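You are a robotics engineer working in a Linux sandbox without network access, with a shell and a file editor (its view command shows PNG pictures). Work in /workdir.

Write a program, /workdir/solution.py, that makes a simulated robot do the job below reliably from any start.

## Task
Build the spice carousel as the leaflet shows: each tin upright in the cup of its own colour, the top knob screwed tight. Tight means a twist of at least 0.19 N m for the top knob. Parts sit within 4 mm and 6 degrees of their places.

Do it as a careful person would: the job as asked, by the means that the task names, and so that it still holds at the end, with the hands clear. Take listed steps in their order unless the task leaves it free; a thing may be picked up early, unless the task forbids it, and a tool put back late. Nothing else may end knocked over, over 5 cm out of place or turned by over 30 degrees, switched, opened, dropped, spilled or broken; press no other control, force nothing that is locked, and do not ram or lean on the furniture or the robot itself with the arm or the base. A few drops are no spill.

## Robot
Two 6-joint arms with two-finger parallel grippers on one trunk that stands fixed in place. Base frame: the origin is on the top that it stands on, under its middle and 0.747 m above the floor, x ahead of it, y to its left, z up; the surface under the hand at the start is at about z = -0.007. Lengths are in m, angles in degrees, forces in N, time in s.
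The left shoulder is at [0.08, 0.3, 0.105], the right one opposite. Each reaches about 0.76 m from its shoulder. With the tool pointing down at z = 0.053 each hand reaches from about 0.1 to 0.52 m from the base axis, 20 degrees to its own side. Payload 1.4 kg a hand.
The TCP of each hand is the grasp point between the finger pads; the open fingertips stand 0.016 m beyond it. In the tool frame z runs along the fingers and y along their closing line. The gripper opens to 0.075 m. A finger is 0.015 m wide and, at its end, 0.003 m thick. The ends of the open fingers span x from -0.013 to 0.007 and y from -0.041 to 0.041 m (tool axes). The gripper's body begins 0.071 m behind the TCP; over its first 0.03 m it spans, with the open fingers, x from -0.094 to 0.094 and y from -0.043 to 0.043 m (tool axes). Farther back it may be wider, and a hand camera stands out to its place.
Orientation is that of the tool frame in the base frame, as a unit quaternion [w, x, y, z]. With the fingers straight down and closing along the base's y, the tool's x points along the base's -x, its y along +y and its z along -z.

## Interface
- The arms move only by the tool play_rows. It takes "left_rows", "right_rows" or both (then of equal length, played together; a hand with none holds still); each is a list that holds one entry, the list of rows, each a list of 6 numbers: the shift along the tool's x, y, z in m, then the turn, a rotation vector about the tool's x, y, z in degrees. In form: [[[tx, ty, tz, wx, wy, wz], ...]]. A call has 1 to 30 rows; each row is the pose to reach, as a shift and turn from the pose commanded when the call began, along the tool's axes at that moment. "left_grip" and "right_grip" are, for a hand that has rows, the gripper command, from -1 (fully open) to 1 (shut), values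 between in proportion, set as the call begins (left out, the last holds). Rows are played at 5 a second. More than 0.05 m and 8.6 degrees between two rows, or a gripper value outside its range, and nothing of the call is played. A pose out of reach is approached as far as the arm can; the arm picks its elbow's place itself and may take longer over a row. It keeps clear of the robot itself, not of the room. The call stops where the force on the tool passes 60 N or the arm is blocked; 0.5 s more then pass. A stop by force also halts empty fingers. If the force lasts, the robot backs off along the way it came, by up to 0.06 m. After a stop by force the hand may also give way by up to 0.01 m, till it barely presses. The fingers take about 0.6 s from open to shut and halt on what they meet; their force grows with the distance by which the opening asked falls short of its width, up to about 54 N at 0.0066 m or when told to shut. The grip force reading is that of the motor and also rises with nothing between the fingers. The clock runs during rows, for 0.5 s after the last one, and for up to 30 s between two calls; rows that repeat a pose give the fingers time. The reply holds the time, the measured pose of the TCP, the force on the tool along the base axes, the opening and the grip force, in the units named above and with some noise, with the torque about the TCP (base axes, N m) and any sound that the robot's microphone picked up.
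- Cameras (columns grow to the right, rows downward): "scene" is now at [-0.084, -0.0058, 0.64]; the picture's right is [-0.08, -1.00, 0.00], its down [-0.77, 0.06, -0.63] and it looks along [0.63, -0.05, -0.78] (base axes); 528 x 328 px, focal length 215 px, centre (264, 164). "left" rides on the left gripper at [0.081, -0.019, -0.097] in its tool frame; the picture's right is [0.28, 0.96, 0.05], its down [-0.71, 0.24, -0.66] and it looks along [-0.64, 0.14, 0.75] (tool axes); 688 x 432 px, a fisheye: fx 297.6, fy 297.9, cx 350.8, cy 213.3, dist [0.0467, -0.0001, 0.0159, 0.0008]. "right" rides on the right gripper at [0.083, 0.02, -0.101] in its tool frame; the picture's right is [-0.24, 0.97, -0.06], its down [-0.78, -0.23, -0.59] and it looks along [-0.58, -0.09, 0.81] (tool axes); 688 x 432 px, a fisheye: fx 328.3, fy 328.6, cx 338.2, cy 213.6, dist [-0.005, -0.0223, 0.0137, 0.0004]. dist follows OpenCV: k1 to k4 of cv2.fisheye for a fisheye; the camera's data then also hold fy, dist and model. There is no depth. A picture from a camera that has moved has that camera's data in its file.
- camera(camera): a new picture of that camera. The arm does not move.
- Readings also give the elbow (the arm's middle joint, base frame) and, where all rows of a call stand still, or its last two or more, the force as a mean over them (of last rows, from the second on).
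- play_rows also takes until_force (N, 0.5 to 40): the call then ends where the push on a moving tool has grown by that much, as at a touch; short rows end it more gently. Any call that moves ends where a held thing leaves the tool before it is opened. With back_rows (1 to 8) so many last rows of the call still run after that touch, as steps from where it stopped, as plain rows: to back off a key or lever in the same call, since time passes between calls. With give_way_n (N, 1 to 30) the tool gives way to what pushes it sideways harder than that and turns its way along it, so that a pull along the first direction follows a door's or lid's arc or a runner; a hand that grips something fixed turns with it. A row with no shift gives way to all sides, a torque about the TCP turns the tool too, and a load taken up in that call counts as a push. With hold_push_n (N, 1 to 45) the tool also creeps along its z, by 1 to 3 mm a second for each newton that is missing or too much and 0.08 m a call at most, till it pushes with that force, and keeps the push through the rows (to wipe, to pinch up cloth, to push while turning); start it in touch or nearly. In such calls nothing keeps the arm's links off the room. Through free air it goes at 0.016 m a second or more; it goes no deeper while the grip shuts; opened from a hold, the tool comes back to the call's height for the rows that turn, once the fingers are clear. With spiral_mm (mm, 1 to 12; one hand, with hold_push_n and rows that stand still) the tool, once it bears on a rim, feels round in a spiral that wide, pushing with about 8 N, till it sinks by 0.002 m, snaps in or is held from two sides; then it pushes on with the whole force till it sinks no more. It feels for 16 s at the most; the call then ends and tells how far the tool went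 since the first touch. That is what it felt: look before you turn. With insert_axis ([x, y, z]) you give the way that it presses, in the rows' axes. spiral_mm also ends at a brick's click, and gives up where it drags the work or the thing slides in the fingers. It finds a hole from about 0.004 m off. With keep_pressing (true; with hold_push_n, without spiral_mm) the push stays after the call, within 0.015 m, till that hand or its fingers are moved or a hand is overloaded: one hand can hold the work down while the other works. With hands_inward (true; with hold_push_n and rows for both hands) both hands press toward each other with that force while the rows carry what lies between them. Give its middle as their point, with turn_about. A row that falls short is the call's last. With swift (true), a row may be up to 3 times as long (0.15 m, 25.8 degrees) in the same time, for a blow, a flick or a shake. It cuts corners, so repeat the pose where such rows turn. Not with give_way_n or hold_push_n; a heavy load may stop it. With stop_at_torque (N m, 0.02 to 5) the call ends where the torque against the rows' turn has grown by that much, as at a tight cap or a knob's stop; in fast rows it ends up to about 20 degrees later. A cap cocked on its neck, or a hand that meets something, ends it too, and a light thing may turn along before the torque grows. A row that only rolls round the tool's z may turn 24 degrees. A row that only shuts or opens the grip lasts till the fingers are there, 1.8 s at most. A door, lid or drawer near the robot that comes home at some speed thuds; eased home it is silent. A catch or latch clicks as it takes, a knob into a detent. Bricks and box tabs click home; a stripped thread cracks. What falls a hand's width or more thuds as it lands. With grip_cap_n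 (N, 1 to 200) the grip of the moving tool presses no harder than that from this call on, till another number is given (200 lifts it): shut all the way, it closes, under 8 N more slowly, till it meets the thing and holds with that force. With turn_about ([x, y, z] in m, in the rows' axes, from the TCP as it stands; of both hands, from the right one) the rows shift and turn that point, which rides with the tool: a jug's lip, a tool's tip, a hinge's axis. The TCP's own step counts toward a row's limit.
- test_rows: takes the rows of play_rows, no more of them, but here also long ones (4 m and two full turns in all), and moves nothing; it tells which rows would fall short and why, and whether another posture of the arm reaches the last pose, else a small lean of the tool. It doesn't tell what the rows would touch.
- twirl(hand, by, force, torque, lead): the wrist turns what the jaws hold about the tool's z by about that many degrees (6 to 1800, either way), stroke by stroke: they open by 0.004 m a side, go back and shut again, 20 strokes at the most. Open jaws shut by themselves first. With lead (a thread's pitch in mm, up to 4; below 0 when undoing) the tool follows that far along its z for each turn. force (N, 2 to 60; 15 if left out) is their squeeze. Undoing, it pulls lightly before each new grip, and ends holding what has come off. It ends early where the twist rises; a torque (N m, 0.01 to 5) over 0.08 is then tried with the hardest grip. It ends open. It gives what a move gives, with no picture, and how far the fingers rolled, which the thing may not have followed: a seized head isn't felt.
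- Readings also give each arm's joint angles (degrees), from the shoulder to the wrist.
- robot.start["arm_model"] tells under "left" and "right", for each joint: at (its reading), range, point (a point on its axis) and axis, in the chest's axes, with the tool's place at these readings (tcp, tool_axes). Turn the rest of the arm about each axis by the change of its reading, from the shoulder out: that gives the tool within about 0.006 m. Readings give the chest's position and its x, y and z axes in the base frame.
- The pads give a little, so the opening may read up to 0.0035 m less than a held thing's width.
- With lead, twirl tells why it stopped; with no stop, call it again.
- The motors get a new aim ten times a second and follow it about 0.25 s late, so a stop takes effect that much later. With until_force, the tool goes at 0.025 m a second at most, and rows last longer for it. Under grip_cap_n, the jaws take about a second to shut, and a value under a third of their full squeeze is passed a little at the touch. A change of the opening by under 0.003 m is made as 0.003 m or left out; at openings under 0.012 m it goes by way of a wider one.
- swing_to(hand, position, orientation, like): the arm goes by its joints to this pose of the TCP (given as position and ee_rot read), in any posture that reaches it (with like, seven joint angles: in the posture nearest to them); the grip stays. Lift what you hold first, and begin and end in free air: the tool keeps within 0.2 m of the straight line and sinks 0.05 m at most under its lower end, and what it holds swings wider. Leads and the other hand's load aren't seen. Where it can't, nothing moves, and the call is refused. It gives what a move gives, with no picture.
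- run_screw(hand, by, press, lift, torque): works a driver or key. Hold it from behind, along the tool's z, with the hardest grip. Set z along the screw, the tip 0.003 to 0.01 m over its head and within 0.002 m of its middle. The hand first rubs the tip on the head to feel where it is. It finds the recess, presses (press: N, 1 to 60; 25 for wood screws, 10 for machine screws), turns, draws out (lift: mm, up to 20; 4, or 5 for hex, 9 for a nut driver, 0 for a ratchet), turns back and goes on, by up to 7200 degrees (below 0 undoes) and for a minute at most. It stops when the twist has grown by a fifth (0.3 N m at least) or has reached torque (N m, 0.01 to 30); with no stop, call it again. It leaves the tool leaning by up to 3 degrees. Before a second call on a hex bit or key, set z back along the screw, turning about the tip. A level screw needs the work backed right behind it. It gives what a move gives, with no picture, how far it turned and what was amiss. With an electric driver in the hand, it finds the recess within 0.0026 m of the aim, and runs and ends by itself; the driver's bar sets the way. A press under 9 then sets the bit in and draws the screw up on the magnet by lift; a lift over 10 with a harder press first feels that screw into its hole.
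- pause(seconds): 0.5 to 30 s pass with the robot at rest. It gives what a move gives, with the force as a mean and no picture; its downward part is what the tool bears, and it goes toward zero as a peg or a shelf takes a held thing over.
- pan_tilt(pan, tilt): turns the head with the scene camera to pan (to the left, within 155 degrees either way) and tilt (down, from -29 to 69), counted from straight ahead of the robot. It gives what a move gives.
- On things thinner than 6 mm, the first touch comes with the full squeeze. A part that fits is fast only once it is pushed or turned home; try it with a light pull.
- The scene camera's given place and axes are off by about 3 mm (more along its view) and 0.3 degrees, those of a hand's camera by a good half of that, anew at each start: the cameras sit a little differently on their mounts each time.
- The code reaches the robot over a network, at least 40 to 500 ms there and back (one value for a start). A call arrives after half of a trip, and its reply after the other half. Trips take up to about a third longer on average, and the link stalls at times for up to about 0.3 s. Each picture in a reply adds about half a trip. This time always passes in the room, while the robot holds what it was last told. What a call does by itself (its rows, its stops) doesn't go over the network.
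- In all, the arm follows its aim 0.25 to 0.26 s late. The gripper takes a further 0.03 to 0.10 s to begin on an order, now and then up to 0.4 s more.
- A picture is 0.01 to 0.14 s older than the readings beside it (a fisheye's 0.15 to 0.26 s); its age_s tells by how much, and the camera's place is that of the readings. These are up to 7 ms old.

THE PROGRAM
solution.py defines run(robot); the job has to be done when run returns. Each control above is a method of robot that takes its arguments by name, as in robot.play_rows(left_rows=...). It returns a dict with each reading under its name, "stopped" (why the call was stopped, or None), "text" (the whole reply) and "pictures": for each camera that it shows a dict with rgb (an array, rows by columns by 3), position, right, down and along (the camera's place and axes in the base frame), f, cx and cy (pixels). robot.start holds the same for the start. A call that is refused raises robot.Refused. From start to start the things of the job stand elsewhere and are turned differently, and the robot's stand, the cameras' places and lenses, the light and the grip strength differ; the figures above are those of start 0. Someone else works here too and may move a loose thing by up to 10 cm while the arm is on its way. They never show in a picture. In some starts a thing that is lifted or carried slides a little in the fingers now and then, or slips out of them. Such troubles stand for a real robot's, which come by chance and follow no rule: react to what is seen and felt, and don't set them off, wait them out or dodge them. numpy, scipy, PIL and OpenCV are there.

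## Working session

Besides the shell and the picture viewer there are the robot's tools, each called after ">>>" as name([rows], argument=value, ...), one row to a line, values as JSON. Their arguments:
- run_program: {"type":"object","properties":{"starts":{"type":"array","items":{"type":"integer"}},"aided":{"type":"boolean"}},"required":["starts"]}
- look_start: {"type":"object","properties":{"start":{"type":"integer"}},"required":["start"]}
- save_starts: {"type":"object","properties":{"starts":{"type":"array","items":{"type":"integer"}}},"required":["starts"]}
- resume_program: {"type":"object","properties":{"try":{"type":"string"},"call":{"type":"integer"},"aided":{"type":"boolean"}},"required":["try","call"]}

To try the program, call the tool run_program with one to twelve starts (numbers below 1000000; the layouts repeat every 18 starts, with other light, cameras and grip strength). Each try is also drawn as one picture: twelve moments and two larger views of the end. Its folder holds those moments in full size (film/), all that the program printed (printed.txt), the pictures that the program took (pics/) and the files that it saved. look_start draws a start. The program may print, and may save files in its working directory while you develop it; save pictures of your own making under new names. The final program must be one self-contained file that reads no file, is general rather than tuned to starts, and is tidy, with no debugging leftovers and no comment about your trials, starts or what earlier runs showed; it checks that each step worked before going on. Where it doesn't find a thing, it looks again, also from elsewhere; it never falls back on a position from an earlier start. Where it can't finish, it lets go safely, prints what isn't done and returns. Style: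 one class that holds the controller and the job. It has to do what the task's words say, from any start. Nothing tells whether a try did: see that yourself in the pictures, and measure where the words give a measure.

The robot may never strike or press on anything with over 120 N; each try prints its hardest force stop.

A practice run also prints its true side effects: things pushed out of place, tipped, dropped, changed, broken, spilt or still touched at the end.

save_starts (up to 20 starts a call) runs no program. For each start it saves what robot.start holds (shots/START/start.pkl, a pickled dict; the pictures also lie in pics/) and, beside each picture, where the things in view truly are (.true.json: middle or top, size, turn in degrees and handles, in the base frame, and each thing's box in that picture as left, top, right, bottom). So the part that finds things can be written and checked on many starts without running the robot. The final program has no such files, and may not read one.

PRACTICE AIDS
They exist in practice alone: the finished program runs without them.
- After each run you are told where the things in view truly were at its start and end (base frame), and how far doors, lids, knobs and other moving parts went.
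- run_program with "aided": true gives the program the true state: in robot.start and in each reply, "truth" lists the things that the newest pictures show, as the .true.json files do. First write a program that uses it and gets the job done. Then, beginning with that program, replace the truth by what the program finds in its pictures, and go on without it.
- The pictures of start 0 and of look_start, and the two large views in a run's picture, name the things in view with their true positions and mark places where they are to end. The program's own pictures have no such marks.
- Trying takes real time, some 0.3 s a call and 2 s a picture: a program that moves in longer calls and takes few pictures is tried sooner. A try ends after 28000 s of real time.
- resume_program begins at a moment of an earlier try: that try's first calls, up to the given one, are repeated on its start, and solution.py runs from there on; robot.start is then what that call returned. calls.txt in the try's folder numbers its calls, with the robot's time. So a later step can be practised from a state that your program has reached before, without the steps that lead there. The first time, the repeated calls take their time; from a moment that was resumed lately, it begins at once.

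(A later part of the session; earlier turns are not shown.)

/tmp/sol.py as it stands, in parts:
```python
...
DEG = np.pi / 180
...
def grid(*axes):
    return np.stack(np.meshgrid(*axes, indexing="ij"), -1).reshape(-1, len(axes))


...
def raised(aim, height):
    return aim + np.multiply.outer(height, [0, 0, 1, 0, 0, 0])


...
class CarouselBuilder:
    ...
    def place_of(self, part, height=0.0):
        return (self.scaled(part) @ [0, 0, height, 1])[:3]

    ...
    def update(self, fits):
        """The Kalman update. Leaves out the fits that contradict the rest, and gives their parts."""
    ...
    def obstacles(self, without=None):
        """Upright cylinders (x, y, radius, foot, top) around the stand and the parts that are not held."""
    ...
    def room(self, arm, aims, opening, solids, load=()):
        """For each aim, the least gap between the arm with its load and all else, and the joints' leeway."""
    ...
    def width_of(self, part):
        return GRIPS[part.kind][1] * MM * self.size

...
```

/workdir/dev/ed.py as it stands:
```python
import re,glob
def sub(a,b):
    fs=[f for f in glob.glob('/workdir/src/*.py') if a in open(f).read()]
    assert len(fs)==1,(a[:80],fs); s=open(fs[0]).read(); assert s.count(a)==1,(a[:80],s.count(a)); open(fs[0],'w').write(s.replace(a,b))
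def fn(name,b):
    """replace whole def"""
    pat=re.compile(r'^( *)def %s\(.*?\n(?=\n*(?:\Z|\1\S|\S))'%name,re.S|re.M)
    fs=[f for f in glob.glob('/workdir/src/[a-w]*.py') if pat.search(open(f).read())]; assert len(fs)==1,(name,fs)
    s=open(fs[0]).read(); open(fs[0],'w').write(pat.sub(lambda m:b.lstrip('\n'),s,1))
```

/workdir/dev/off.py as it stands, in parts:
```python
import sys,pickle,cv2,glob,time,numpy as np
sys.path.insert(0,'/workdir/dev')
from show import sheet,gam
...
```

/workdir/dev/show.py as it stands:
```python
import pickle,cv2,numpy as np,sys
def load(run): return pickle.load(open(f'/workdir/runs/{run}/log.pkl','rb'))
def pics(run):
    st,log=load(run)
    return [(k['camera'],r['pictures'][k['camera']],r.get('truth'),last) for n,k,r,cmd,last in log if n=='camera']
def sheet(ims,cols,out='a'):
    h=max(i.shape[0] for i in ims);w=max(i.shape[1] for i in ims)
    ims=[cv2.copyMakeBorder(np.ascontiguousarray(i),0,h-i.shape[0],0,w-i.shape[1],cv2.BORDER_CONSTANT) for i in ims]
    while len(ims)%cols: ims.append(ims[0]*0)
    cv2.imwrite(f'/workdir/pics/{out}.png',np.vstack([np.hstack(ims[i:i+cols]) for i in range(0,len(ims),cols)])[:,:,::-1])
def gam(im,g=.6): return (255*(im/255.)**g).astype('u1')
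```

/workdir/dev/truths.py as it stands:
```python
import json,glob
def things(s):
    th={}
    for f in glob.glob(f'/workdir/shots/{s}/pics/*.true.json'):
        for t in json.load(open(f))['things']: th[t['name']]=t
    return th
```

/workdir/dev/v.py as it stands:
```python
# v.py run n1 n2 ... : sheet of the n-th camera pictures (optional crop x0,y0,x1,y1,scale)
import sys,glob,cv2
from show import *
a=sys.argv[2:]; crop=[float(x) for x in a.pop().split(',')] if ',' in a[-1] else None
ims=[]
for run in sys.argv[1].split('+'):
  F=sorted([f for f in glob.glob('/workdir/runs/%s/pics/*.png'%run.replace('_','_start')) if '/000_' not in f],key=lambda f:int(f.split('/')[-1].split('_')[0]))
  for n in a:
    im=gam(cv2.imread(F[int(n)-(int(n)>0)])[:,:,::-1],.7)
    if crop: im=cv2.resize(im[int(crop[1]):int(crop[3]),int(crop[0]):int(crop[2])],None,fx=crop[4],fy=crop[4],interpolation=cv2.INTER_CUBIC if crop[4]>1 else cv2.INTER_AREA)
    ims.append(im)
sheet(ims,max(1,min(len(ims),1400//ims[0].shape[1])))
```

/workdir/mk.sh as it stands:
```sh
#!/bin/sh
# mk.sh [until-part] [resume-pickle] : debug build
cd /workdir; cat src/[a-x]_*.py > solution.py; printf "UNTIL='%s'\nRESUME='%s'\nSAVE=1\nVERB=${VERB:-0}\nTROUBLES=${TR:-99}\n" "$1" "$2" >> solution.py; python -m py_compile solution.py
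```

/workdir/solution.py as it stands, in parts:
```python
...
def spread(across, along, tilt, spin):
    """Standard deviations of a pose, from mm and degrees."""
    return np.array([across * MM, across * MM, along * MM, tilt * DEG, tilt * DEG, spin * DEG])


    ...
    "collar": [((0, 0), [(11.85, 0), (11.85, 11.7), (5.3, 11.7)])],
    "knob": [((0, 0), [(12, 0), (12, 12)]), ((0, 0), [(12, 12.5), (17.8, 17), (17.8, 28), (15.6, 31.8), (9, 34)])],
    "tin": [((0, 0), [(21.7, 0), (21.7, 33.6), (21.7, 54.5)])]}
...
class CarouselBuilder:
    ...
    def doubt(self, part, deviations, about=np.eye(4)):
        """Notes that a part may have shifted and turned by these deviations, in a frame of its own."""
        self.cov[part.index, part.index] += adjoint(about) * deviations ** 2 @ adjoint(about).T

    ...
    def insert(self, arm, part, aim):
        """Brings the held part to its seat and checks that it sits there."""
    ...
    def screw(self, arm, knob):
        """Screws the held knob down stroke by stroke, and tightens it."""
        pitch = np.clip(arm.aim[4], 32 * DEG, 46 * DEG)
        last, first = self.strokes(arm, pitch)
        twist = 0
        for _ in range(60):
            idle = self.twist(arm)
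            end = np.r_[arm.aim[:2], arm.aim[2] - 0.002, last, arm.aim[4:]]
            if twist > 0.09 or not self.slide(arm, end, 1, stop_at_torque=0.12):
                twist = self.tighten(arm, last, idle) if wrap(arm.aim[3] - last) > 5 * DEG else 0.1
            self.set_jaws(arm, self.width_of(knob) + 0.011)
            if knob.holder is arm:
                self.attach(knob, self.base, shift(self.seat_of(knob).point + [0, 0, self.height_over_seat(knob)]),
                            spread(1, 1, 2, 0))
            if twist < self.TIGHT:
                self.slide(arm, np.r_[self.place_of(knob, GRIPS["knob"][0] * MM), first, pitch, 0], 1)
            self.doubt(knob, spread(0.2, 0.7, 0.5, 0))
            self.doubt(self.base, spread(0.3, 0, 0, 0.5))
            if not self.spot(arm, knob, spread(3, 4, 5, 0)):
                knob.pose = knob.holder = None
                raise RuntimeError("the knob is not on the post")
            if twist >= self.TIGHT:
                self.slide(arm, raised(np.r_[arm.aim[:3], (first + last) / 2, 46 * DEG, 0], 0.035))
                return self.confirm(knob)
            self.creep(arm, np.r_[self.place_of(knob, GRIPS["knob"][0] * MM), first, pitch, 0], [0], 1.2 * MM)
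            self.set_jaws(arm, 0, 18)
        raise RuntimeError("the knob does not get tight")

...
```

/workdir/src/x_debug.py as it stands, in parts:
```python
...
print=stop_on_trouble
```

View /workdir/pics/a.png

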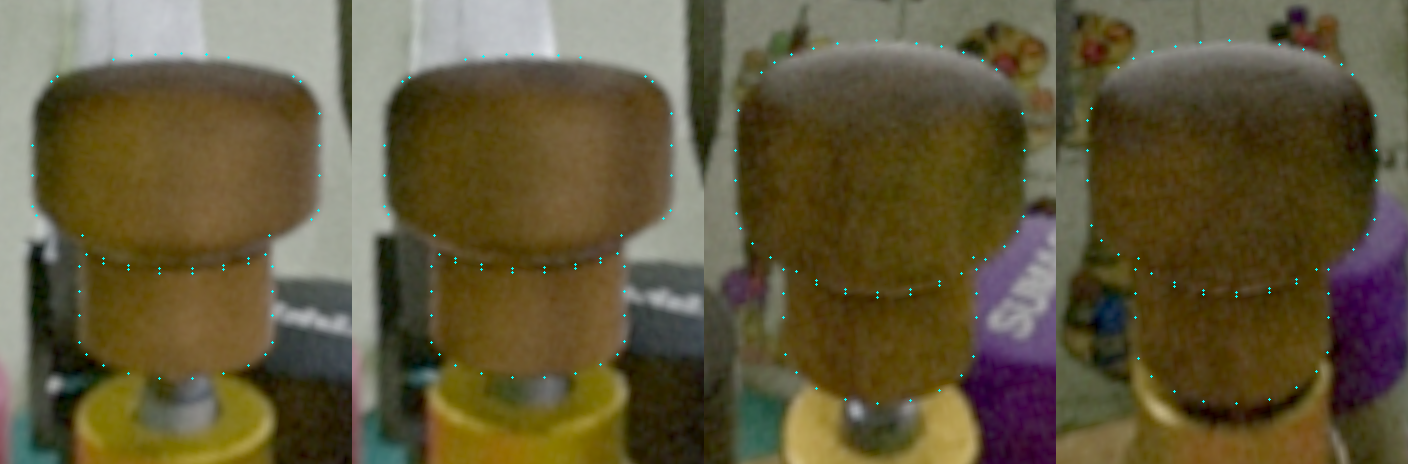

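```bash
cd /workdir && cat > /tmp/e4.py <<'E'
import sys; sys.path.insert(0,'/workdir/dev')
from ed import *
sub('''[((0, 0), [(12, 0), (12, 12)]), ((0, 0), [(12, 12.5), (17.8, 17), (17.8, 28), (15.6, 31.8), (9, 34)])]''',
'''[((0, 0), [(11.8, 0), (11.8, 12)]),
             ((0, 0), [(11.8, 12.5), (17.8, 17), (17.8, 28), (15.6, 31.8), (9, 33.3)])]''')
sub('''                            spread(1, 1, 2, 0))''','''                            spread(0.4, 2, 0.5, 0))''')
sub("self.doubt(knob, spread(0.2, 0.7, 0.5, 0))","self.doubt(knob, spread(0, 0.7, 0, 0))")
E
python /tmp/e4.py; cd dev; OMP_NUM_THREADS=1 python mock.py 1 1 | cut -c1-300; cd ..; TR=10 sh mk.sh; tail -5 solution.py
```

```text
0 [31. 21.] 10s sim 1131 534 pepL12* ginL12* ['']
1 [34. 15.] 15s sim 1335 595 pepL22* colL12* cumR22* sumR12* ['']
2 [25. 23.] 11s sim 1254 561 balR12* garR30* ['']
3 [25. 20.] 10s sim 1294 565 smaL12* papR22* spaR52>52:0 cumR12* ['']
4 [35. 10.] 10s sim 1389 582 balR44>55:0 cinR12* garR22* colL12* spaR46>46:0 colR40 knoR12* ['']
5 [12. 10.] 11s sim 1156 519 spaR46>46:0 knoR38 ['']
6 [27. 15.] 12s sim 1112 508 spaR46>46:0 ['']
7 [23. 21.] 17s sim 1200 569 colL12* sumR12* knoR12* ['']
8 [31. 17.] 11s sim 1091 508 ['']
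9 [20. 16.] 14s sim 1164 540 colR40 knoR22* ['']
10 [14. -7.] 16s sim 1218 537 oreR12* spaR46>46:0 smaR42>42:0 colR34 ['']
11 [31. 14.] 9s sim 1173 527 pepL12* ['']
12 [29. 20.] 15s sim 1246 586 balR12* garL12* sumL12* smaL12* knoL22* ['']
13 [37. 16.] 13s sim 1122 516 pepL22* knoR12* ['']
14 [22. 19.] 15s sim 1190 555 balR44>55:0 spaL12* knoR12* ['']
15 [23. 39.] 10s sim 1026 489 ['']
16 [37. 25.] 11s sim 1156 533 oreL12* smaL12* cumR12* ['']
17 [23. 14.] 13s sim 1122 527 smaL12* spaR46>46:0 colR40 ['']
UNTIL=''
RESUME=''
SAVE=1
VERB=0
TROUBLES=10
```

>>> run_program(starts=[54,56,57,58,61,64,67,59], aided=true)

```text
start 54: the program ran to its end; ended at 1799 s after 963 calls; force stops 0; side effects: none; picture: runs/032_start54/film.png
truly, at the start (base frame, m): carousel base middle [0.385, 0.194, 0.095], turned -108.0 degrees; ball race middle [0.099, 0.143, -0.001], turned -8.0 degrees; paprika tin middle [0.22, -0.112, 0.021], turned 116.0 degrees; turmeric tin middle [0.138, 0.063, 0.021], turned 134.0 degrees; oregano tin middle [0.288, -0.291, 0.021], turned -60.0 degrees; cinnamon tin middle [0.465, 0.016, 0.021], turned 67.0 degrees; poppy tin middle [0.38, -0.016, 0.021], turned 176.0 degrees; garlic tin middle [0.333, -0.195, 0.021], turned 26.0 degrees; large turntable middle [0.411, 0.57, 0.011], turned 119.0 degrees; cumin tin middle [0.48, 0.106, 0.021], turned 108.0 degrees; sumac tin middle [0.459, -0.138, 0.021], turned -69.0 degrees; pepper tin middle [0.227, 0.146, 0.021], turned 146.0 degrees; ginger tin middle [0.325, 0.079, 0.021], turned 144.0 degrees; small turntable middle [0.478, 0.339, 0.021], turned -92.0 degrees; spacer column middle [0.295, -0.071, 0.021], turned 151.0 degrees; brass collar middle [0.346,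 -0.096, -0.001], turned 178.0 degrees
truly, at the end (base frame, m): paprika tin middle [0.395, 0.269, 0.056], turned 172.0 degrees; turmeric tin middle [0.325, 0.243, 0.056], turned -119.0 degrees; oregano tin middle [0.312, 0.171, 0.056], turned -2.0 degrees; cinnamon tin middle [0.369, 0.123, 0.056], turned 82.0 degrees; poppy tin middle [0.439, 0.147, 0.056], turned -158.0 degrees; garlic tin middle [0.453, 0.221, 0.056], turned 15.0 degrees; large turntable middle [0.382, 0.196, 0.041], turned 50.0 degrees; cumin tin middle [0.373, 0.146, 0.148], turned 46.0 degrees; sumac tin middle [0.432, 0.187, 0.148], turned -30.0 degrees; pepper tin middle [0.39, 0.246, 0.148], turned 114.0 degrees; ginger tin middle [0.332, 0.205, 0.148], turned 173.0 degrees; small turntable middle [0.382, 0.196, 0.142], turned -145.0 degrees; spacer column middle [0.382, 0.196, 0.087], turned 149.0 degrees; brass collar middle [0.382, 0.196, 0.176], turned -165.0 degrees; top knob middle [0.382, 0.196, 0.202], turned -169.0 degrees

start 56: the program ran to its end; ended at 92 s after 43 calls; force stops 0; side effects: none; picture: runs/032_start56/film.png
truly, at the start (base frame, m): carousel base middle [0.326, 0.165, 0.096], turned -75.0 degrees; paprika tin middle [0.389, -0.085, 0.02], turned 47.0 degrees; turmeric tin middle [0.396, 0.051, 0.02], turned 82.0 degrees; oregano tin middle [0.313, 0.002, 0.02], turned 18.0 degrees; cinnamon tin middle [0.306, -0.358, 0.02], turned -129.0 degrees; poppy tin middle [0.222, -0.049, 0.02], turned -39.0 degrees; garlic tin middle [0.555, -0.15, 0.02], turned 161.0 degrees; large turntable middle [0.303, 0.607, 0.011], turned -172.0 degrees; cumin tin middle [0.111, 0.01, 0.02], turned -36.0 degrees; sumac tin middle [0.25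, -0.117, 0.02], turned 59.0 degrees; pepper tin middle [0.11, -0.151, 0.02], turned 19.0 degrees; ginger tin middle [0.474, -0.262, 0.02], turned -118.0 degrees; small turntable middle [0.405, 0.362, 0.021], turned -77.0 degrees; spacer column middle [0.457, -0.192, 0.021], turned -61.0 degrees; brass collar middle [0.464, -0.07, -0.001], turned -91.0 degrees; top knob middle [0.356, -0.169, 0.01], turned -63.0 degrees
truly, at the end (base frame, m): carousel base middle [0.326, 0.165, 0.096], turned -75.0 degrees; paprika tin middle [0.389, -0.085, 0.02], turned 47.0 degrees; turmeric tin middle [0.396, 0.051, 0.02], turned 82.0 degrees; oregano tin middle [0.313, 0.002, 0.02], turned 18.0 degrees; cinnamon tin middle [0.306, -0.358, 0.02], turned -129.0 degrees; poppy tin middle [0.222, -0.049, 0.02], turned -39.0 degrees; garlic tin middle [0.555, -0.15, 0.02], turned 161.0 degrees; large turntable middle [0.303, 0.607, 0.011], turned -172.0 degrees; cumin tin middle [0.111, 0.01, 0.02], turned -36.0 degrees; sumac tin middle [0.25, -0.117, 0.02], turned 59.0 degrees; pepper tin middle [0.11, -0.151, 0.02], turned 19.0 degrees; ginger tin middle [0.474, -0.262, 0.02], turned -118.0 degrees; small turntable middle [0.405, 0.362, 0.021], turned -77.0 degrees; spacer column middle [0.457, -0.192, 0.021], turned -61.0 degrees; brass collar middle [0.464, -0.07, -0.001], turned -91.0 degrees; top knob middle [0.356, -0.169, 0.01], turned -63.0 degrees

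start 57: the program ran to its end; ended at 430 s after 168 calls; force stops 0; side effects: wj spice race is still touched; picture: runs/032_start57/film.png
truly, at the start (base frame, m): carousel base middle [0.227, 0.171, 0.093], turned -30.0 degrees; ball race middle [0.359, 0.007, 0.002], turned -15.0 degrees; paprika tin middle [0.532, -0.203, 0.022], turned -21.0 degrees; turmeric tin middle [0.489, -0.279, 0.022], turned -132.0 degrees; oregano tin middle [0.367, 0.067, 0.022], turned -75.0 degrees; cinnamon tin middle [0.455, 0.003, 0.022], turned 67.0 degrees; poppy tin middle [0.4, -0.175, 0.022], turned 127.0 degrees; garlic tin middle [0.164, -0.453, 0.022], turned -42.0 degrees; large turntable middle [0.274, 0.438, 0.013], turned -114.0 degrees; cumin tin middle [0.366, -0.281, 0.022], turned 57.0 degrees; sumac tin middle [0.144, 0.011, 0.022], turned 52.0 degrees; pepper tin middle [0.208, -0.253, 0.022], turned 95.0 degrees; ginger tin middle [0.434, -0.108, 0.022], turned -7.0 degrees; small turntable middle [0.417, 0.222, 0.023], turned -84.0 degrees; spacer column middle [0.486, -0.099, 0.023], turned -87.0 degrees; brass collar middle [0.21, -0.168, 0.002], turned 163.0 degrees
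truly, at the end (base frame, m): carousel base middle [0.228, 0.173, 0.093], turned -28.0 degrees; ball race middle [0.228, 0.174, 0.096], turned 0.0 degrees; paprika tin middle [0.532, -0.203, 0.022], turned -21.0 degrees; turmeric tin middle [0.489, -0.279, 0.022], turned -132.0 degrees; oregano tin middle [0.367, 0.067, 0.022], turned -75.0 degrees; cinnamon tin middle [0.455, 0.003, 0.022], turned 67.0 degrees; poppy tin middle [0.4, -0.175, 0.022], turned 127.0 degrees; garlic tin middle [0.164, -0.453, 0.022], turned -42.0 degrees; large turntable middle [0.274, 0.438, 0.013], turned -114.0 degrees; cumin tin middle [0.366, -0.281, 0.022], turned 57.0 degrees; sumac tin middle [0.144, 0.011, 0.022], turned 52.0 degrees; pepper tin middle [0.208, -0.253, 0.022], turned 95.0 degrees; ginger tin middle [0.434, -0.108, 0.022], turned -7.0 degrees; small turntable middle [0.417, 0.222, 0.023], turned -84.0 degrees; spacer column middle [0.486, -0.099, 0.023], turned -87.0 degrees; brass collar middle [0.21, -0.168, 0.002], turned 163.0 degrees

start 58: the program ran to its end; ended at 1557 s after 794 calls; force stops 0; side effects: none; picture: runs/032_start58/film.png
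truly, at the start (base frame, m): carousel base middle [0.305, 0.115, 0.096], turned -90.0 degrees; ball race middle [0.191, 0.282, 0.004], turned 55.0 degrees; paprika tin middle [0.201, -0.359, 0.024], turned 139.0 degrees; turmeric tin middle [0.424, -0.133, 0.024], turned -13.0 degrees; oregano tin middle [0.149, 0.005, 0.024], turned -15.0 degrees; cinnamon tin middle [0.326, -0.005, 0.024], turned 77.0 degrees; poppy tin middle [0.339, -0.239, 0.024], turned 109.0 degrees; garlic tin middle [0.426, 0.013, 0.024], turned 44.0 degrees; large turntable middle [0.241, 0.54, 0.015], turned 79.0 degrees; cumin tin middle [0.471, -0.199, 0.024], turned -45.0 degrees; sumac tin middle [0.18, 0.1, 0.024], turned 63.0 degrees; pepper tin middle [0.489, -0.055, 0.024], turned -10.0 degrees; ginger tin middle [0.25, -0.067, 0.024], turned -168.0 degrees; small turntable middle [0.425, 0.281, 0.025], turned -77.0 degrees; spacer column middle [0.237, -0.179, 0.025], turned 25.0 degrees; brass collar middle [0.429, 0.158, 0.004], turned -48.0 degrees
truly, at the end (base frame, m): turmeric tin middle [0.317, 0.18, 0.059], turned 24.0 degrees; oregano tin middle [0.25, 0.156, 0.059], turned 103.0 degrees; cinnamon tin middle [0.236, 0.087, 0.059], turned 96.0 degrees; poppy tin middle [0.29, 0.04, 0.059], turned 138.0 degrees; large turntable middle [0.303, 0.11, 0.044], turned -11.0 degrees; cumin tin middle [0.317, 0.063, 0.146], turned 25.0 degrees; sumac tin middle [0.349, 0.124, 0.146], turned 124.0 degrees; pepper tin middle [0.288, 0.157, 0.146], turned 50.0 degrees; ginger tin middle [0.257, 0.096, 0.146], turned -108.0 degrees; small turntable middle [0.303, 0.11, 0.141], turned -118.0 degrees; brass collar middle [0.303, 0.11, 0.174], turned 42.0 degrees; top knob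 middle [0.303, 0.11, 0.198], turned 4.0 degrees

start 61: the program ran to its end; ended at 1271 s after 612 calls; force stops 0; side effects: none; picture: runs/032_start61/film.png
truly, at the start (base frame, m): carousel base middle [0.234, 0.164, 0.108], turned 4.0 degrees; ball race middle [0.458, 0.27, 0.006], turned -95.0 degrees; paprika tin middle [0.264, -0.043, 0.029], turned 151.0 degrees; turmeric tin middle [0.504, -0.093, 0.029], turned -115.0 degrees; oregano tin middle [0.207, -0.15, 0.029], turned 58.0 degrees; cinnamon tin middle [0.378, 0.232, 0.029], turned 27.0 degrees; poppy tin middle [0.342, -0.023, 0.029], turned -151.0 degrees; garlic tin middle [0.453, 0.066, 0.029], turned 102.0 degrees; large turntable middle [0.231, 0.672, 0.019], turned -150.0 degrees; cumin tin middle [0.161, -0.026, 0.029], turned 96.0 degrees; sumac tin middle [0.418, -0.151, 0.029], turned 73.0 degrees; pepper tin middle [0.278, 0.346, 0.029], turned 165.0 degrees; ginger tin middle [0.319, 0.074, 0.029], turned -36.0 degrees; small turntable middle [0.398, 0.42, 0.029], turned -89.0 degrees; spacer column middle [0.289, -0.152, 0.029], turned -49.0 degrees; brass collar middle [0.355, 0.185, 0.006], turned 77.0 degrees
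truly, at the end (base frame, m): carousel base middle [0.237, 0.163, 0.108], turned 6.0 degrees; paprika tin middle [0.159, 0.182, 0.067], turned 130.0 degrees; turmeric tin middle [0.181, 0.104, 0.067], turned -95.0 degrees; oregano tin middle [0.259, 0.087, 0.067], turned 87.0 degrees; poppy tin middle [0.291, 0.22, 0.067], turned -141.0 degrees; garlic tin middle [0.214, 0.239, 0.067], turned 132.0 degrees; large turntable middle [0.237, 0.162, 0.051], turned 136.0 degrees; cumin tin middle [0.197, 0.124, 0.165], turned 96.0 degrees; sumac tin middle [0.275, 0.124, 0.165], turned 153.0 degrees; pepper tin middle [0.275, 0.199, 0.165], turned -145.0 degrees; ginger tin middle [0.199, 0.201, 0.165], turned 34.0 degrees; small turntable middle [0.237, 0.163, 0.159], turned 179.0 degrees; spacer column middle [0.237, 0.162, 0.099], turned 1.0 degrees; top knob middle [0.148, 0.03, 0.018], turned -138.0 degrees

start 64: the program ran to its end; ended at 975 s after 439 calls; force stops 0; side effects: none; picture: runs/032_start64/film.png
truly, at the start (base frame, m): carousel base middle [0.17, 0.018, 0.096], turned -122.0 degrees; ball race middle [0.51, -0.114, -0.002], turned 57.0 degrees; paprika tin middle [0.525, -0.416, 0.02], turned -88.0 degrees; turmeric tin middle [0.275, -0.515, 0.02], turned 124.0 degrees; oregano tin middle [0.133, -0.186, 0.02], turned 110.0 degrees; cinnamon tin middle [0.373, -0.327, 0.02], turned -178.0 degrees; poppy tin middle [0.402, -0.454, 0.02], turned -10.0 degrees; garlic tin middle [0.085, -0.563, 0.02], turned 149.0 degrees; large turntable middle [0.248, 0.304, 0.01], turned 85.0 degrees; cumin tin middle [0.287, -0.292, 0.02], turned -170.0 degrees; sumac tin middle [0.144, -0.387, 0.02], turned 22.0 degrees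; pepper tin middle [0.51, -0.197, 0.02], turned 40.0 degrees; ginger tin middle [0.457, -0.267, 0.02], turned -135.0 degrees; small turntable middle [0.448, 0.014, 0.021], turned -95.0 degrees; spacer column middle [0.28, -0.178, 0.021], turned 15.0 degrees; brass collar middle [0.337, -0.206, -0.002], turned -147.0 degrees
truly, at the end (base frame, m): carousel base middle [0.17, 0.019, 0.096], turned -122.0 degrees; paprika tin middle [0.244, 0.001, 0.057], turned -8.0 degrees; turmeric tin middle [0.325, -0.382, 0.014], turned -165.0 degrees; oregano tin middle [0.133, -0.186, 0.02], turned 110.0 degrees; cinnamon tin middle [0.096, 0.039, 0.057], turned -108.0 degrees; poppy tin middle [0.402, -0.454, 0.02], turned -10.0 degrees; large turntable middle [0.17, 0.019, 0.041], turned -45.0 degrees; cumin tin middle [0.287, -0.292, 0.02], turned -170.0 degrees; sumac tin middle [0.144, -0.387, 0.02], turned 22.0 degrees; pepper tin middle [0.51, -0.197, 0.02], turned 40.0 degrees; ginger tin middle [0.457, -0.267, 0.02], turned -135.0 degrees; small turntable middle [0.448, 0.014, 0.021], turned -95.0 degrees; spacer column middle [0.28, -0.178, 0.021], turned 15.0 degrees; brass collar middle [0.337, -0.206, -0.002], turned -147.0 degrees; top knob middle [0.41, -0.138, 0.009], turned 148.0 degrees

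start 67: the program ran to its end; ended at 1429 s after 752 calls; force stops 0; side effects: none; picture: runs/032_start67/film.png
truly, at the start (base frame, m): carousel base middle [0.336, 0.189, 0.089], turned -111.0 degrees; ball race middle [0.219, 0.283, 0.0], turned 0.0 degrees; paprika tin middle [0.153, -0.266, 0.02], turned 151.0 degrees; turmeric tin middle [0.351, -0.1, 0.02], turned 97.0 degrees; oregano tin middle [0.44, -0.034, 0.02], turned 84.0 degrees; cinnamon tin middle [0.235, 0.387, 0.02], turned -7.0 degrees; poppy tin middle [0.27, 0.023, 0.02], turned 117.0 degrees; garlic tin middle [0.427, 0.032, 0.02], turned 58.0 degrees; large turntable middle [0.478, 0.529, 0.011], turned 70.0 degrees; cumin tin middle [0.358, 0.01, 0.02], turned -110.0 degrees; sumac tin middle [0.428, -0.115, 0.02], turned -167.0 degrees; pepper tin middle [0.492, 0.141, 0.02], turned 74.0 degrees; ginger tin middle [0.209, 0.144, 0.02], turned 36.0 degrees; small turntable middle [0.459, 0.319, 0.021], turned -106.0 degrees; spacer column middle [0.176, -0.023, 0.021], turned 30.0 degrees; brass collar middle [0.493, 0.22, 0.0], turned -65.0 degrees
truly, at the end (base frame, m): turmeric tin middle [0.338, 0.259, 0.054], turned 67.0 degrees; oregano tin middle [0.276, 0.223, 0.054], turned 84.0 degrees; cinnamon tin middle [0.276, 0.155, 0.054], turned -137.0 degrees; poppy tin middle [0.336, 0.119, 0.054], turned 138.0 degrees; large turntable middle [0.336, 0.189, 0.039], turned 0.0 degrees; cumin tin middle [0.344, 0.143, 0.139], turned -120.0 degrees; sumac tin middle [0.383, 0.197, 0.139], turned -107.0 degrees; pepper tin middle [0.328, 0.235, 0.139], turned -17.0 degrees; ginger tin middle [0.29, 0.181, 0.139], turned 36.0 degrees; small turntable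 middle [0.336, 0.189, 0.134], turned -126.0 degrees; brass collar middle [0.336, 0.189, 0.165], turned -34.0 degrees; top knob middle [0.336, 0.189, 0.189], turned -150.0 degrees

start 59: the program ran to its end; ended at 340 s after 178 calls; force stops 0; side effects: wj spice large is still touched; picture: runs/032_start59/film.png
truly, at the start (base frame, m): carousel base middle [0.177, 0.093, 0.095], turned 135.0 degrees; ball race middle [0.482, 0.056, 0.0], turned -156.0 degrees; paprika tin middle [0.38, -0.253, 0.021], turned 10.0 degrees; turmeric tin middle [0.182, -0.471, 0.021], turned -47.0 degrees; oregano tin middle [0.37, -0.163, 0.021], turned 121.0 degrees; cinnamon tin middle [0.291, -0.15, 0.021], turned -83.0 degrees; poppy tin middle [0.276, -0.223, 0.021], turned 53.0 degrees; garlic tin middle [0.176, -0.075, 0.021], turned 95.0 degrees; large turntable middle [0.362, 0.428, 0.012], turned -166.0 degrees; cumin tin middle [0.549, -0.266, 0.021], turned 136.0 degrees; sumac tin middle [0.416, -0.395, 0.021], turned -142.0 degrees; pepper tin middle [0.467, -0.116, 0.021], turned 129.0 degrees; ginger tin middle [0.159, -0.23, 0.021], turned 25.0 degrees; small turntable middle [0.438, 0.183, 0.022], turned -98.0 degrees; spacer column middle [0.322, -0.09, 0.022], turned 92.0 degrees; brass collar middle [0.312, -0.002, 0.0], turned 18.0 degrees
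truly, at the end (base frame, m): carousel base middle [0.177, 0.093, 0.095], turned 135.0 degrees; ball race middle [0.177, 0.093, 0.018], turned 145.0 degrees; paprika tin middle [0.38, -0.253, 0.021], turned 10.0 degrees; turmeric tin middle [0.182, -0.471, 0.021], turned -47.0 degrees; oregano tin middle [0.37, -0.163, 0.021], turned 121.0 degrees; cinnamon tin middle [0.291, -0.15, 0.021], turned -83.0 degrees; poppy tin middle [0.276, -0.223, 0.021], turned 53.0 degrees; garlic tin middle [0.176, -0.075, 0.021], turned 95.0 degrees; large turntable middle [0.177, 0.093, 0.061], turned 115.0 degrees; cumin tin middle [0.549, -0.266, 0.021], turned 136.0 degrees; sumac tin middle [0.416, -0.395, 0.021], turned -142.0 degrees; pepper tin middle [0.467, -0.116, 0.021], turned 129.0 degrees; ginger tin middle [0.159, -0.23, 0.021], turned 25.0 degrees; small turntable middle [0.438, 0.183, 0.022], turned -98.0 degrees; spacer column middle [0.322, -0.09, 0.022], turned 92.0 degrees; brass collar middle [0.312, -0.002, 0.0], turned 18.0 degrees
```

```bash
cd /workdir; python dev/lg.py 032_56+032_57+032_59 43 | cut -c1-1500; python dev/lg.py 032_61 490 | cut -c1-900; python dev/lg.py 032_64 200 | cut -c1-900
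```

```text
=== 032_56 <43 no hand can reach the ball race> <43 no hand can reach the ball race> <43 no hand can reach the ball race> <43 no hand can reach the ball race> <43 no hand can reach the ball race> <43 no hand can reach the ball race> <43 no hand can reach the ball race> <43 no hand can reach the ball race> <43 no hand can reach the ball race> <43 no hand can reach the ball race> <43 END real 69 sim 92 cpu 9>
=== 032_57 inspL inspL
51 pick left ball race (355 4 13)(-100 38 0) | 63 ins(225 168 28)(-40 38 -0) s.84#24 c4(0 1)t0 d9 d13~3 d16~6 d21~9 d25~12 d30~15 d37~18 <78 a pose was out of reach> d38 d39~3 d40~6 d43~9 d47~12 <84 a pose was out of reach> d48 <90 lean (225 171 152)(-72 53 1) (0.0)> d49 d49~3 d49~6 d51~9 d56~12 <94 a pose was out of reach> d53 <100 lean (225 172 147)(-80 53 2) (0.0)> d53 d53~3 d55~6 d57~9 <103 a pose was out of reach> d58 <109 lean (226 171 142)(-81 53 3) (0.0)> d58 d58~3 d60~6 d63~9 <112 a pose was out of reach> d63 <118 lean (226 171 138)(-81 53 3) (0.0)> d62 d63~3 d63~6 <120 a pose was out of reach> d64 <126 lean (225 171 137)(-79 53 4) (0.0)> d63 d64~3 d64~6 d67~9 d69~12 d72~15 d75~18 <132 a pose was out of reach> d73 <138 lean (224 172 123)(-88 53 4) (0.0)> d73 d73~3 d74~6 d76~9 d78~12 d80~15 d84~18 d89~21 <145 a pose was out of reach> d87 <151 lean (225 174 110)(-88 53 4) (0.0)> d86 d86~3 d87~6 d89~9 d92~12 d96~15 <156 a pose was out of reach> d96 <162 lean (226 174 104)(-86 53 4) (0.0)> d95 d95~3 d97~6 d99~9 d103~12 <166 a pose was out of reach> <166 END real 473 sim 430 cpu 15>
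=== 032_59 inspL inspL
51 pick left ball race (476 59 13)(-30 44 0) s.79#21 | 62 ins(175 96 29)(-60 44 0) s.60#24 c5(0 -1)t1 d9 d11~3 d11~6 d22~6 d46~3 d60 d62 <82 lean (174 97 152)(-90 55 0) (0.0)> d64 d71 d81 d89 d97 d107 d115 d124 d134 d142 d151 d159 d169 d179 d183 s.52#25 off(-0.1 0.1 -1.2)1.2
101 pick left large turntable (356 428 25)(20 46 0) s.72#27 | 112 ins(174 96 53)(-60 46 0) s.52#30 c4(2 -1)t0 d0 s.48#31 c3(2 -3)t0 d-0 s.48#32 c3(1 1)t0 d9 d11~3 d25~3 d48 <140 lean (173 98 184)(-50 55 -0) (0.0)> d44 d49~3 d65 d64~3 d77~3 d101 d102~3 d116~3 d139 d142~3 <149 a pose was out of reach> d151 <151 a pose was out of reach> d151 <154 a pose was out of reach> d151 <157 a pose was out of reach> d151 <160 a pose was out of reach> d151 <163 a pose was out of reach> d151 <166 a pose was out of reach> d151 <169 a pose was out of reach> d151 <172 a pose was out of reach> d151 <175 a pose was out of reach> <175 END real 333 sim 340 cpu 13>
=== 032_61 | 492 ins(274 197 178)(20 38 0) s.75#102 c7(-0.6 -0.3)t0 d8 d12 s.67#103 off(-1.7 -1.7 0.4)1.2
509 pick right sumac (415 -151 43)(20 46 0) s.87#105 | 523 ins(273 121 176)(100 46 -0) s.77#108 c3(-0.3 -1.3)t1 d9 d12 s.85#109 off(0.9 -0.6 0.0)0.4
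536 pick left ginger (200 429 43)(0 38 0) s.85#111 | 550 ins(198 200 177)(-30 38 0) s.73#114 c3(-1.7 1.3)t1 d9 d12 s.77#115 off(-0.3 -0.7 -0.5)0.7
563 pick left collar (419 151 12)(-60 34 0) s.93#117 tg(l collar F) s-.00#118 <570 the collar is not where it was> inspR inspL inspL inspL inspR inspL inspL inspR inspR <612 no hand can reach the collar> <612 no hand can reach the collar> <612 no hand can reach the collar> <612 no hand can reach the collar> <612 no hand can reach the collar> <612 no hand can reach the collar> <612 no hand can reach the collar> <612 no hand can reach the collar> <612 END real 1237 sim 1270 cpu 37>
=== 032_64 <202 lean (175 24 55)(-80 55 1) (0.0)> d175 s.57#41 off(-0.3 0.9 -0.3)0.2
206 pick right paprika (531 -409 43)(-10 22 0) s.80#43 | 221 ins(248 5 77)(70 22 0) s.73#46 c4(-1.6 0.7)t1 d8 d12 s.76#47 off(-0.6 0.6 0.1)0.9
235 pick right cinnamon (378 -321 43)(0 12 0) s.79#49 | 246 ins(98 41 77)(70 12 -0) s.65#52 c6(-0.4 -0.7)t2 d6 d12 s.71#53 off(-0.4 0.0 0.7)0.2
262 pick right turmeric (283 -508 43)(-40 12 0) s.80#55 | 274 ins(226 77 78)(80 12 -0) <274 !! HEARD thud> <274 !! STOP stopped in row 9 (right hand): the held thing left the tool; the commanded pose is now the measured one> <274 stopped in row 9 (right hand): the held thing left the tool; the commanded pose is now the measured one> <276 the turmeric is not in the hand> tg(s turmeric F)
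286 pick right turmeric (307 -340 43)(-47 12 0) tg(r turmeric F) s.27#61 <291 the turmeric is not where it was> inspR inspL
304 pick right turmeric (307 -342 43)(-86 12 0) tg(r turmeric F) s-.01#68 <310 the turmeric is not where it was> inspR inspL inspL inspL inspR inspL inspR inspR inspL inspL inspR inspR inspL inspL inspR inspR inspR inspL inspL inspL inspL <411 not all parts can be found> <411 review turmeric> inspL tg(l turmeric T) s.43#111 off(0.5 4.7 -36.0)3.6 inspL s.73#113 off(0.9 0.5 -39.4)3.4 <419 no hand can reach the turmeric> <419 review turmeric> inspL s.43#115 off(0.9 0.9 -41.2)3.1 inspL s.78#117 off(0.6 0.7 -41.3)3.2 <427 no hand can reach the turmeric> <427 review turmeric> inspL s.45#119 off(0.7 2.9 -43.3)0.4 inspL tg(l turmeric F) s-1.00#121 off(0.7 3.0 -43.4)0.5 inspL tg(l turmeric F) s-.02#123 off(0.7 3.0 -43.4)0.5 inspR inspR inspR <439 no hand can reach the turmeric> <439 END real 756 sim 974 cpu 40>
```

```bash
cd /workdir && python - <<'E'
import pickle,re
for s,I in ((57,(77,83,93,102,131,165)),(59,(148,150,153))):
  L=pickle.load(open(f'runs/032_start{s}/log.pkl','rb'))
  for i in I: print(s,i,L[i][2]['left_joint angles'],L[i][2]['left_ft_force'],re.findall(r'out of reach.*',L[i][2]['text']))
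L=pickle.load(open('runs/032_start61/log.pkl','rb'));o=None
for i,l in enumerate(L):
    for t in l[2].get('truth') or []:
        if 'collar' in t['name'] and i>480 and (t['centre'],t['tilt'])!=o: o=(t['centre'],t['tilt']);print(i,o)
E
sed -n '/ 140 /,/ 151 /p' runs/032_start59/out.txt | grep " h " | cut -c1-150; grep -A12 "pick left collar (419" runs/032_start61/out.txt | cut -c1-120; cd dev; python v.py 032_61 117 118 119 120 0,0,688,432,.75
```

```text
57 77 [34.3, -40.0, 0.0, 123.9, 56.9, 84.1, -3.3] [-0.1, 0.1, 12.7] []
57 83 [33.0, -40.9, 0.0, 127.1, 54.9, 81.5, -6.9] [1.1, -0.5, 7.8] []
57 93 [6.0, -41.0, 0.0, 133.4, 57.6, 40.7, -51.7] [1.0, -0.7, 5.2] []
57 102 [3.1, -34.3, 0.0, 130.9, 64.8, 35.4, -68.0] [-0.6, 0.0, 2.1] []
57 131 [4.5, -38.0, 0.0, 136.4, 58.2, 37.7, -64.1] [-0.9, 2.2, 13.7] []
57 165 [1.9, -30.8, 0.0, 139.2, 59.6, 34.3, -79.0] [0.4, -1.7, 4.1] []
59 148 [66.3, -50.5, 0.0, 155.6, 23.7, 102.7, 7.7] [0.8, -0.2, -1.7] []
59 150 [53.0, -50.4, 0.0, 158.4, 20.6, 80.8, -8.3] [2.1, -4.0, -0.6] ["out of reach, approached as far as the arm can: row 11 (row 11: the arm would meet the robot's body; short by 0.001 m and 5.0 degrees)"]
59 153 [53.4, -50.2, 0.0, 158.4, 20.6, 81.2, -7.8] [0.9, -2.2, -1.8] ["out of reach, approached as far as the arm can: row 2 (row 2: the arm would meet the robot's body; short by 0.001 m and 4.0 degrees)"]
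481 ([0.422, 0.153, 0.006], 0)
569 ([0.383, 0.229, 0.006], 0)
 140  274    h (126.8) depth (44.9) lag (-1.3 -0.7 -4.4) F [-0.8, 0.8, -2.4] (177 93 168)t1 (177 93 95)t0
 141  275    h (122.2) depth (49.4) lag (-1.4 -0.8 0.1) F [0.7, -1.3, -2.4] (177 93 164)t1 (177 93 95)t0
 142  281    h (106.3) depth (65.4) lag (-1.7 -0.5 -8.5) F [2.4, -3.1, -3.4] (177 93 148)t0 (177 93 95)t0
 143  283    h (106.8) depth (64.9) lag (-2.0 -0.5 1.1) F [0.3, 0.5, -1.8] (178 93 148)t1 (177 93 95)t0
 144  288    h (94.7) depth (77.0) lag (-2.2 0.1 -9.1) F [2.6, -2.5, -4.4] (177 93 136)t0 (177 93 95)t0
 145  294    h (70.5) depth (101.2) lag (-2.5 0.4 -9.2) F [2.9, -3.3, -3.4] (177 93 112)t0 (177 93 95)t0
 146  296    h (69.2) depth (102.5) lag (-2.2 0.7 -1.5) F [-0.7, 0.9, -1.8] (178 93 110)t0 (177 93 95)t0
 147  302    h (55.3) depth (116.4) lag (-3.5 1.1 -9.7) F [2.2, -1.4, -2.1] (177 93 97)t0 (177 93 95)t0
 148  307    h (32.1) depth (139.6) lag (-3.4 1.3 -8.2) F [0.8, -0.2, -1.7] (177 93 73)t0 (177 93 95)t0
 149  309    h (29.3) depth (142.4) lag (-2.7 0.5 -2.0) F [-0.4, 0.6, -1.7] (177 93 70)t1 (177 93 95)t0
 563 1151  pick left collar (419 151 12)(-60 34 0)
 568 1160   spot collar 0.93 #117 E(-2.9 -2.0 1.9)t0 
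 570 1162   together left collar False -0.00
 570 1162   spot collar -0.00 #118 E(36.1 -78.0 1.9)t0 
Trying again: the collar is not where it was
 570 1162 STEP collar size 1.054 cpu 32
 579 1184  inspect right (50 -340 0)
 579 1184   base E(-2.4 -3.0 1.6)t0 size 1.054
 579 1184  inspect left (50 460 0)
 583 1192   base E(-2.4 -3.0 1.6)t0 size 1.054
 583 1192  inspect left (50 660 0)
 587 1199   base E(-2.4 -3.0 1.6)t0 size 1.054
 587 1199  inspect left (220 660 0)
```

View /workdir/pics/a.png

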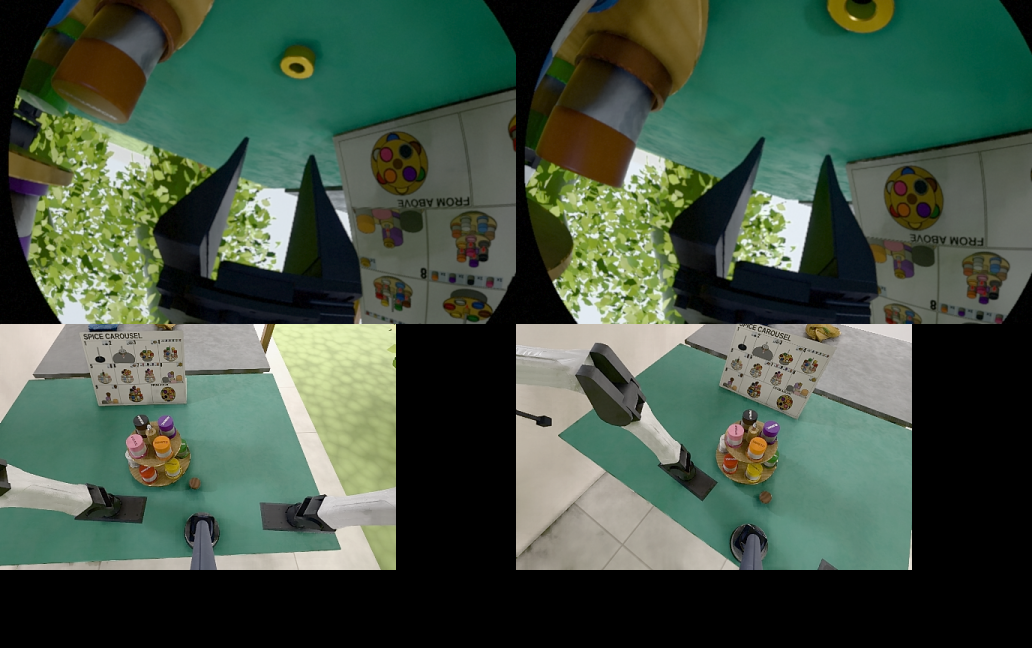

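```bash
cd /workdir/dev && cat >> off.py <<'E'
def load(run,n=None):
    d='/workdir/runs/'+run.replace('_','_start'); f=d+'/st%04d.pkl'%n if n is not None else sorted(glob.glob(d+'/st*.pkl'))[-1]
    b=CarouselBuilder.__new__(CarouselBuilder); b.__dict__.update(pickle.load(open(f,'rb'))); return b
E
cat > k7.py <<'E'
from off import *
for run,name in (('032_61','collar'),('032_56','ball race')):
    b=load(run); p=b.parts[name]; print(run,b.place_of(p),b.place_of(b.base),[len(a.barred) for a in b.arms],b.front[85:135:4])
    for arm in b.arms:
        G=grid(np.arange(-180,180,5),np.arange(-60,60,5),(0,-10,10,-20,20))
        A=np.c_[np.tile(b.place_of(p,.013),(len(G),1)),G*DEG]
        r=[b.room(arm,raised(A,h),b.width_of(p)+.014,b.obstacles(p)) for h in (0,.03,.07)]
        g=np.array([x[0] for x in r]);l=np.array([x[1] for x in r]); w=np.minimum(g.min(0)/.016,l.min(0)/(12*DEG)+(l.min(0)>0)*0)
        for bank in (0,10,20):
          for i in np.argsort(-w+9*(abs(G[:,2])!=bank))[:2]: print(' ',arm.name,G[i],(g[:,i]*1000).round(),(l[:,i]/DEG).round())
E
OMP_NUM_THREADS=1 python k7.py
```

```text
032_61 [ 0.752 -0.092  0.   ] [0.235 0.16  0.   ] [1, 0] [0.76 0.76 0.75 0.55 0.54 0.54 0.54 0.53 0.53 0.53 0.53 0.53 0.53]
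  left [-180  -35    0] [-1000. -1000. -1000.] [-57. -57. -57.]
  left [-180  -30    0] [-1000. -1000. -1000.] [-57. -57. -57.]
  left [175  40 -10] [-1000. -1000. -1000.] [-57. -57. -57.]
  left [175  40  10] [-1000. -1000. -1000.] [-57. -57. -57.]
  left [175  40 -20] [-1000. -1000. -1000.] [-57. -57. -57.]
  left [175  40  20] [-1000. -1000. -1000.] [-57. -57. -57.]
  right [-180  -35    0] [-1000. -1000. -1000.] [-57. -57. -57.]
  right [-180  -30    0] [-1000. -1000. -1000.] [-57. -57. -57.]
  right [175  40 -10] [-1000. -1000. -1000.] [-57. -57. -57.]
  right [175  40  10] [-1000. -1000. -1000.] [-57. -57. -57.]
  right [175  40 -20] [-1000. -1000. -1000.] [-57. -57. -57.]
  right [175  40  20] [-1000. -1000. -1000.] [-57. -57. -57.]
032_56 [0.139 0.358 0.   ] [0.326 0.166 0.   ] [0, 0] [0.56 0.56 0.56 0.56 0.56 0.56 0.56 0.57 0.57 0.57 0.61 0.71 9.  ]
  left [ 35 -40   0] [2. 8. 9.] [18. 11.  2.]
  left [ 40 -40   0] [ 0. 10. 12.] [18. 11.  2.]
  left [ 35 -35  10] [ 3.  9. 16.] [20. 13.  3.]
  left [-10 -35 -10] [2. 8. 2.] [21. 13.  3.]
  left [  0 -15 -20] [8. 7. 7.] [24. 16.  5.]
  left [  0 -20 -20] [9. 9. 7.] [22. 15.  4.]
  right [110  55   0] [-11. -10.  -6.] [26. 21. 10.]
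  right [105  55   0] [-14. -14.  -9.] [30. 26. 17.]
  right [105  55  10] [-6. -5. -1.] [21. 16.  1.]
  right [100  55  10] [-9. -9. -3.] [27. 23. 13.]
  right [100  55  20] [-4. -2.  3.] [20. 15.  1.]
  right [95 55 20] [-5. -5.  2.] [27. 23. 15.]
```

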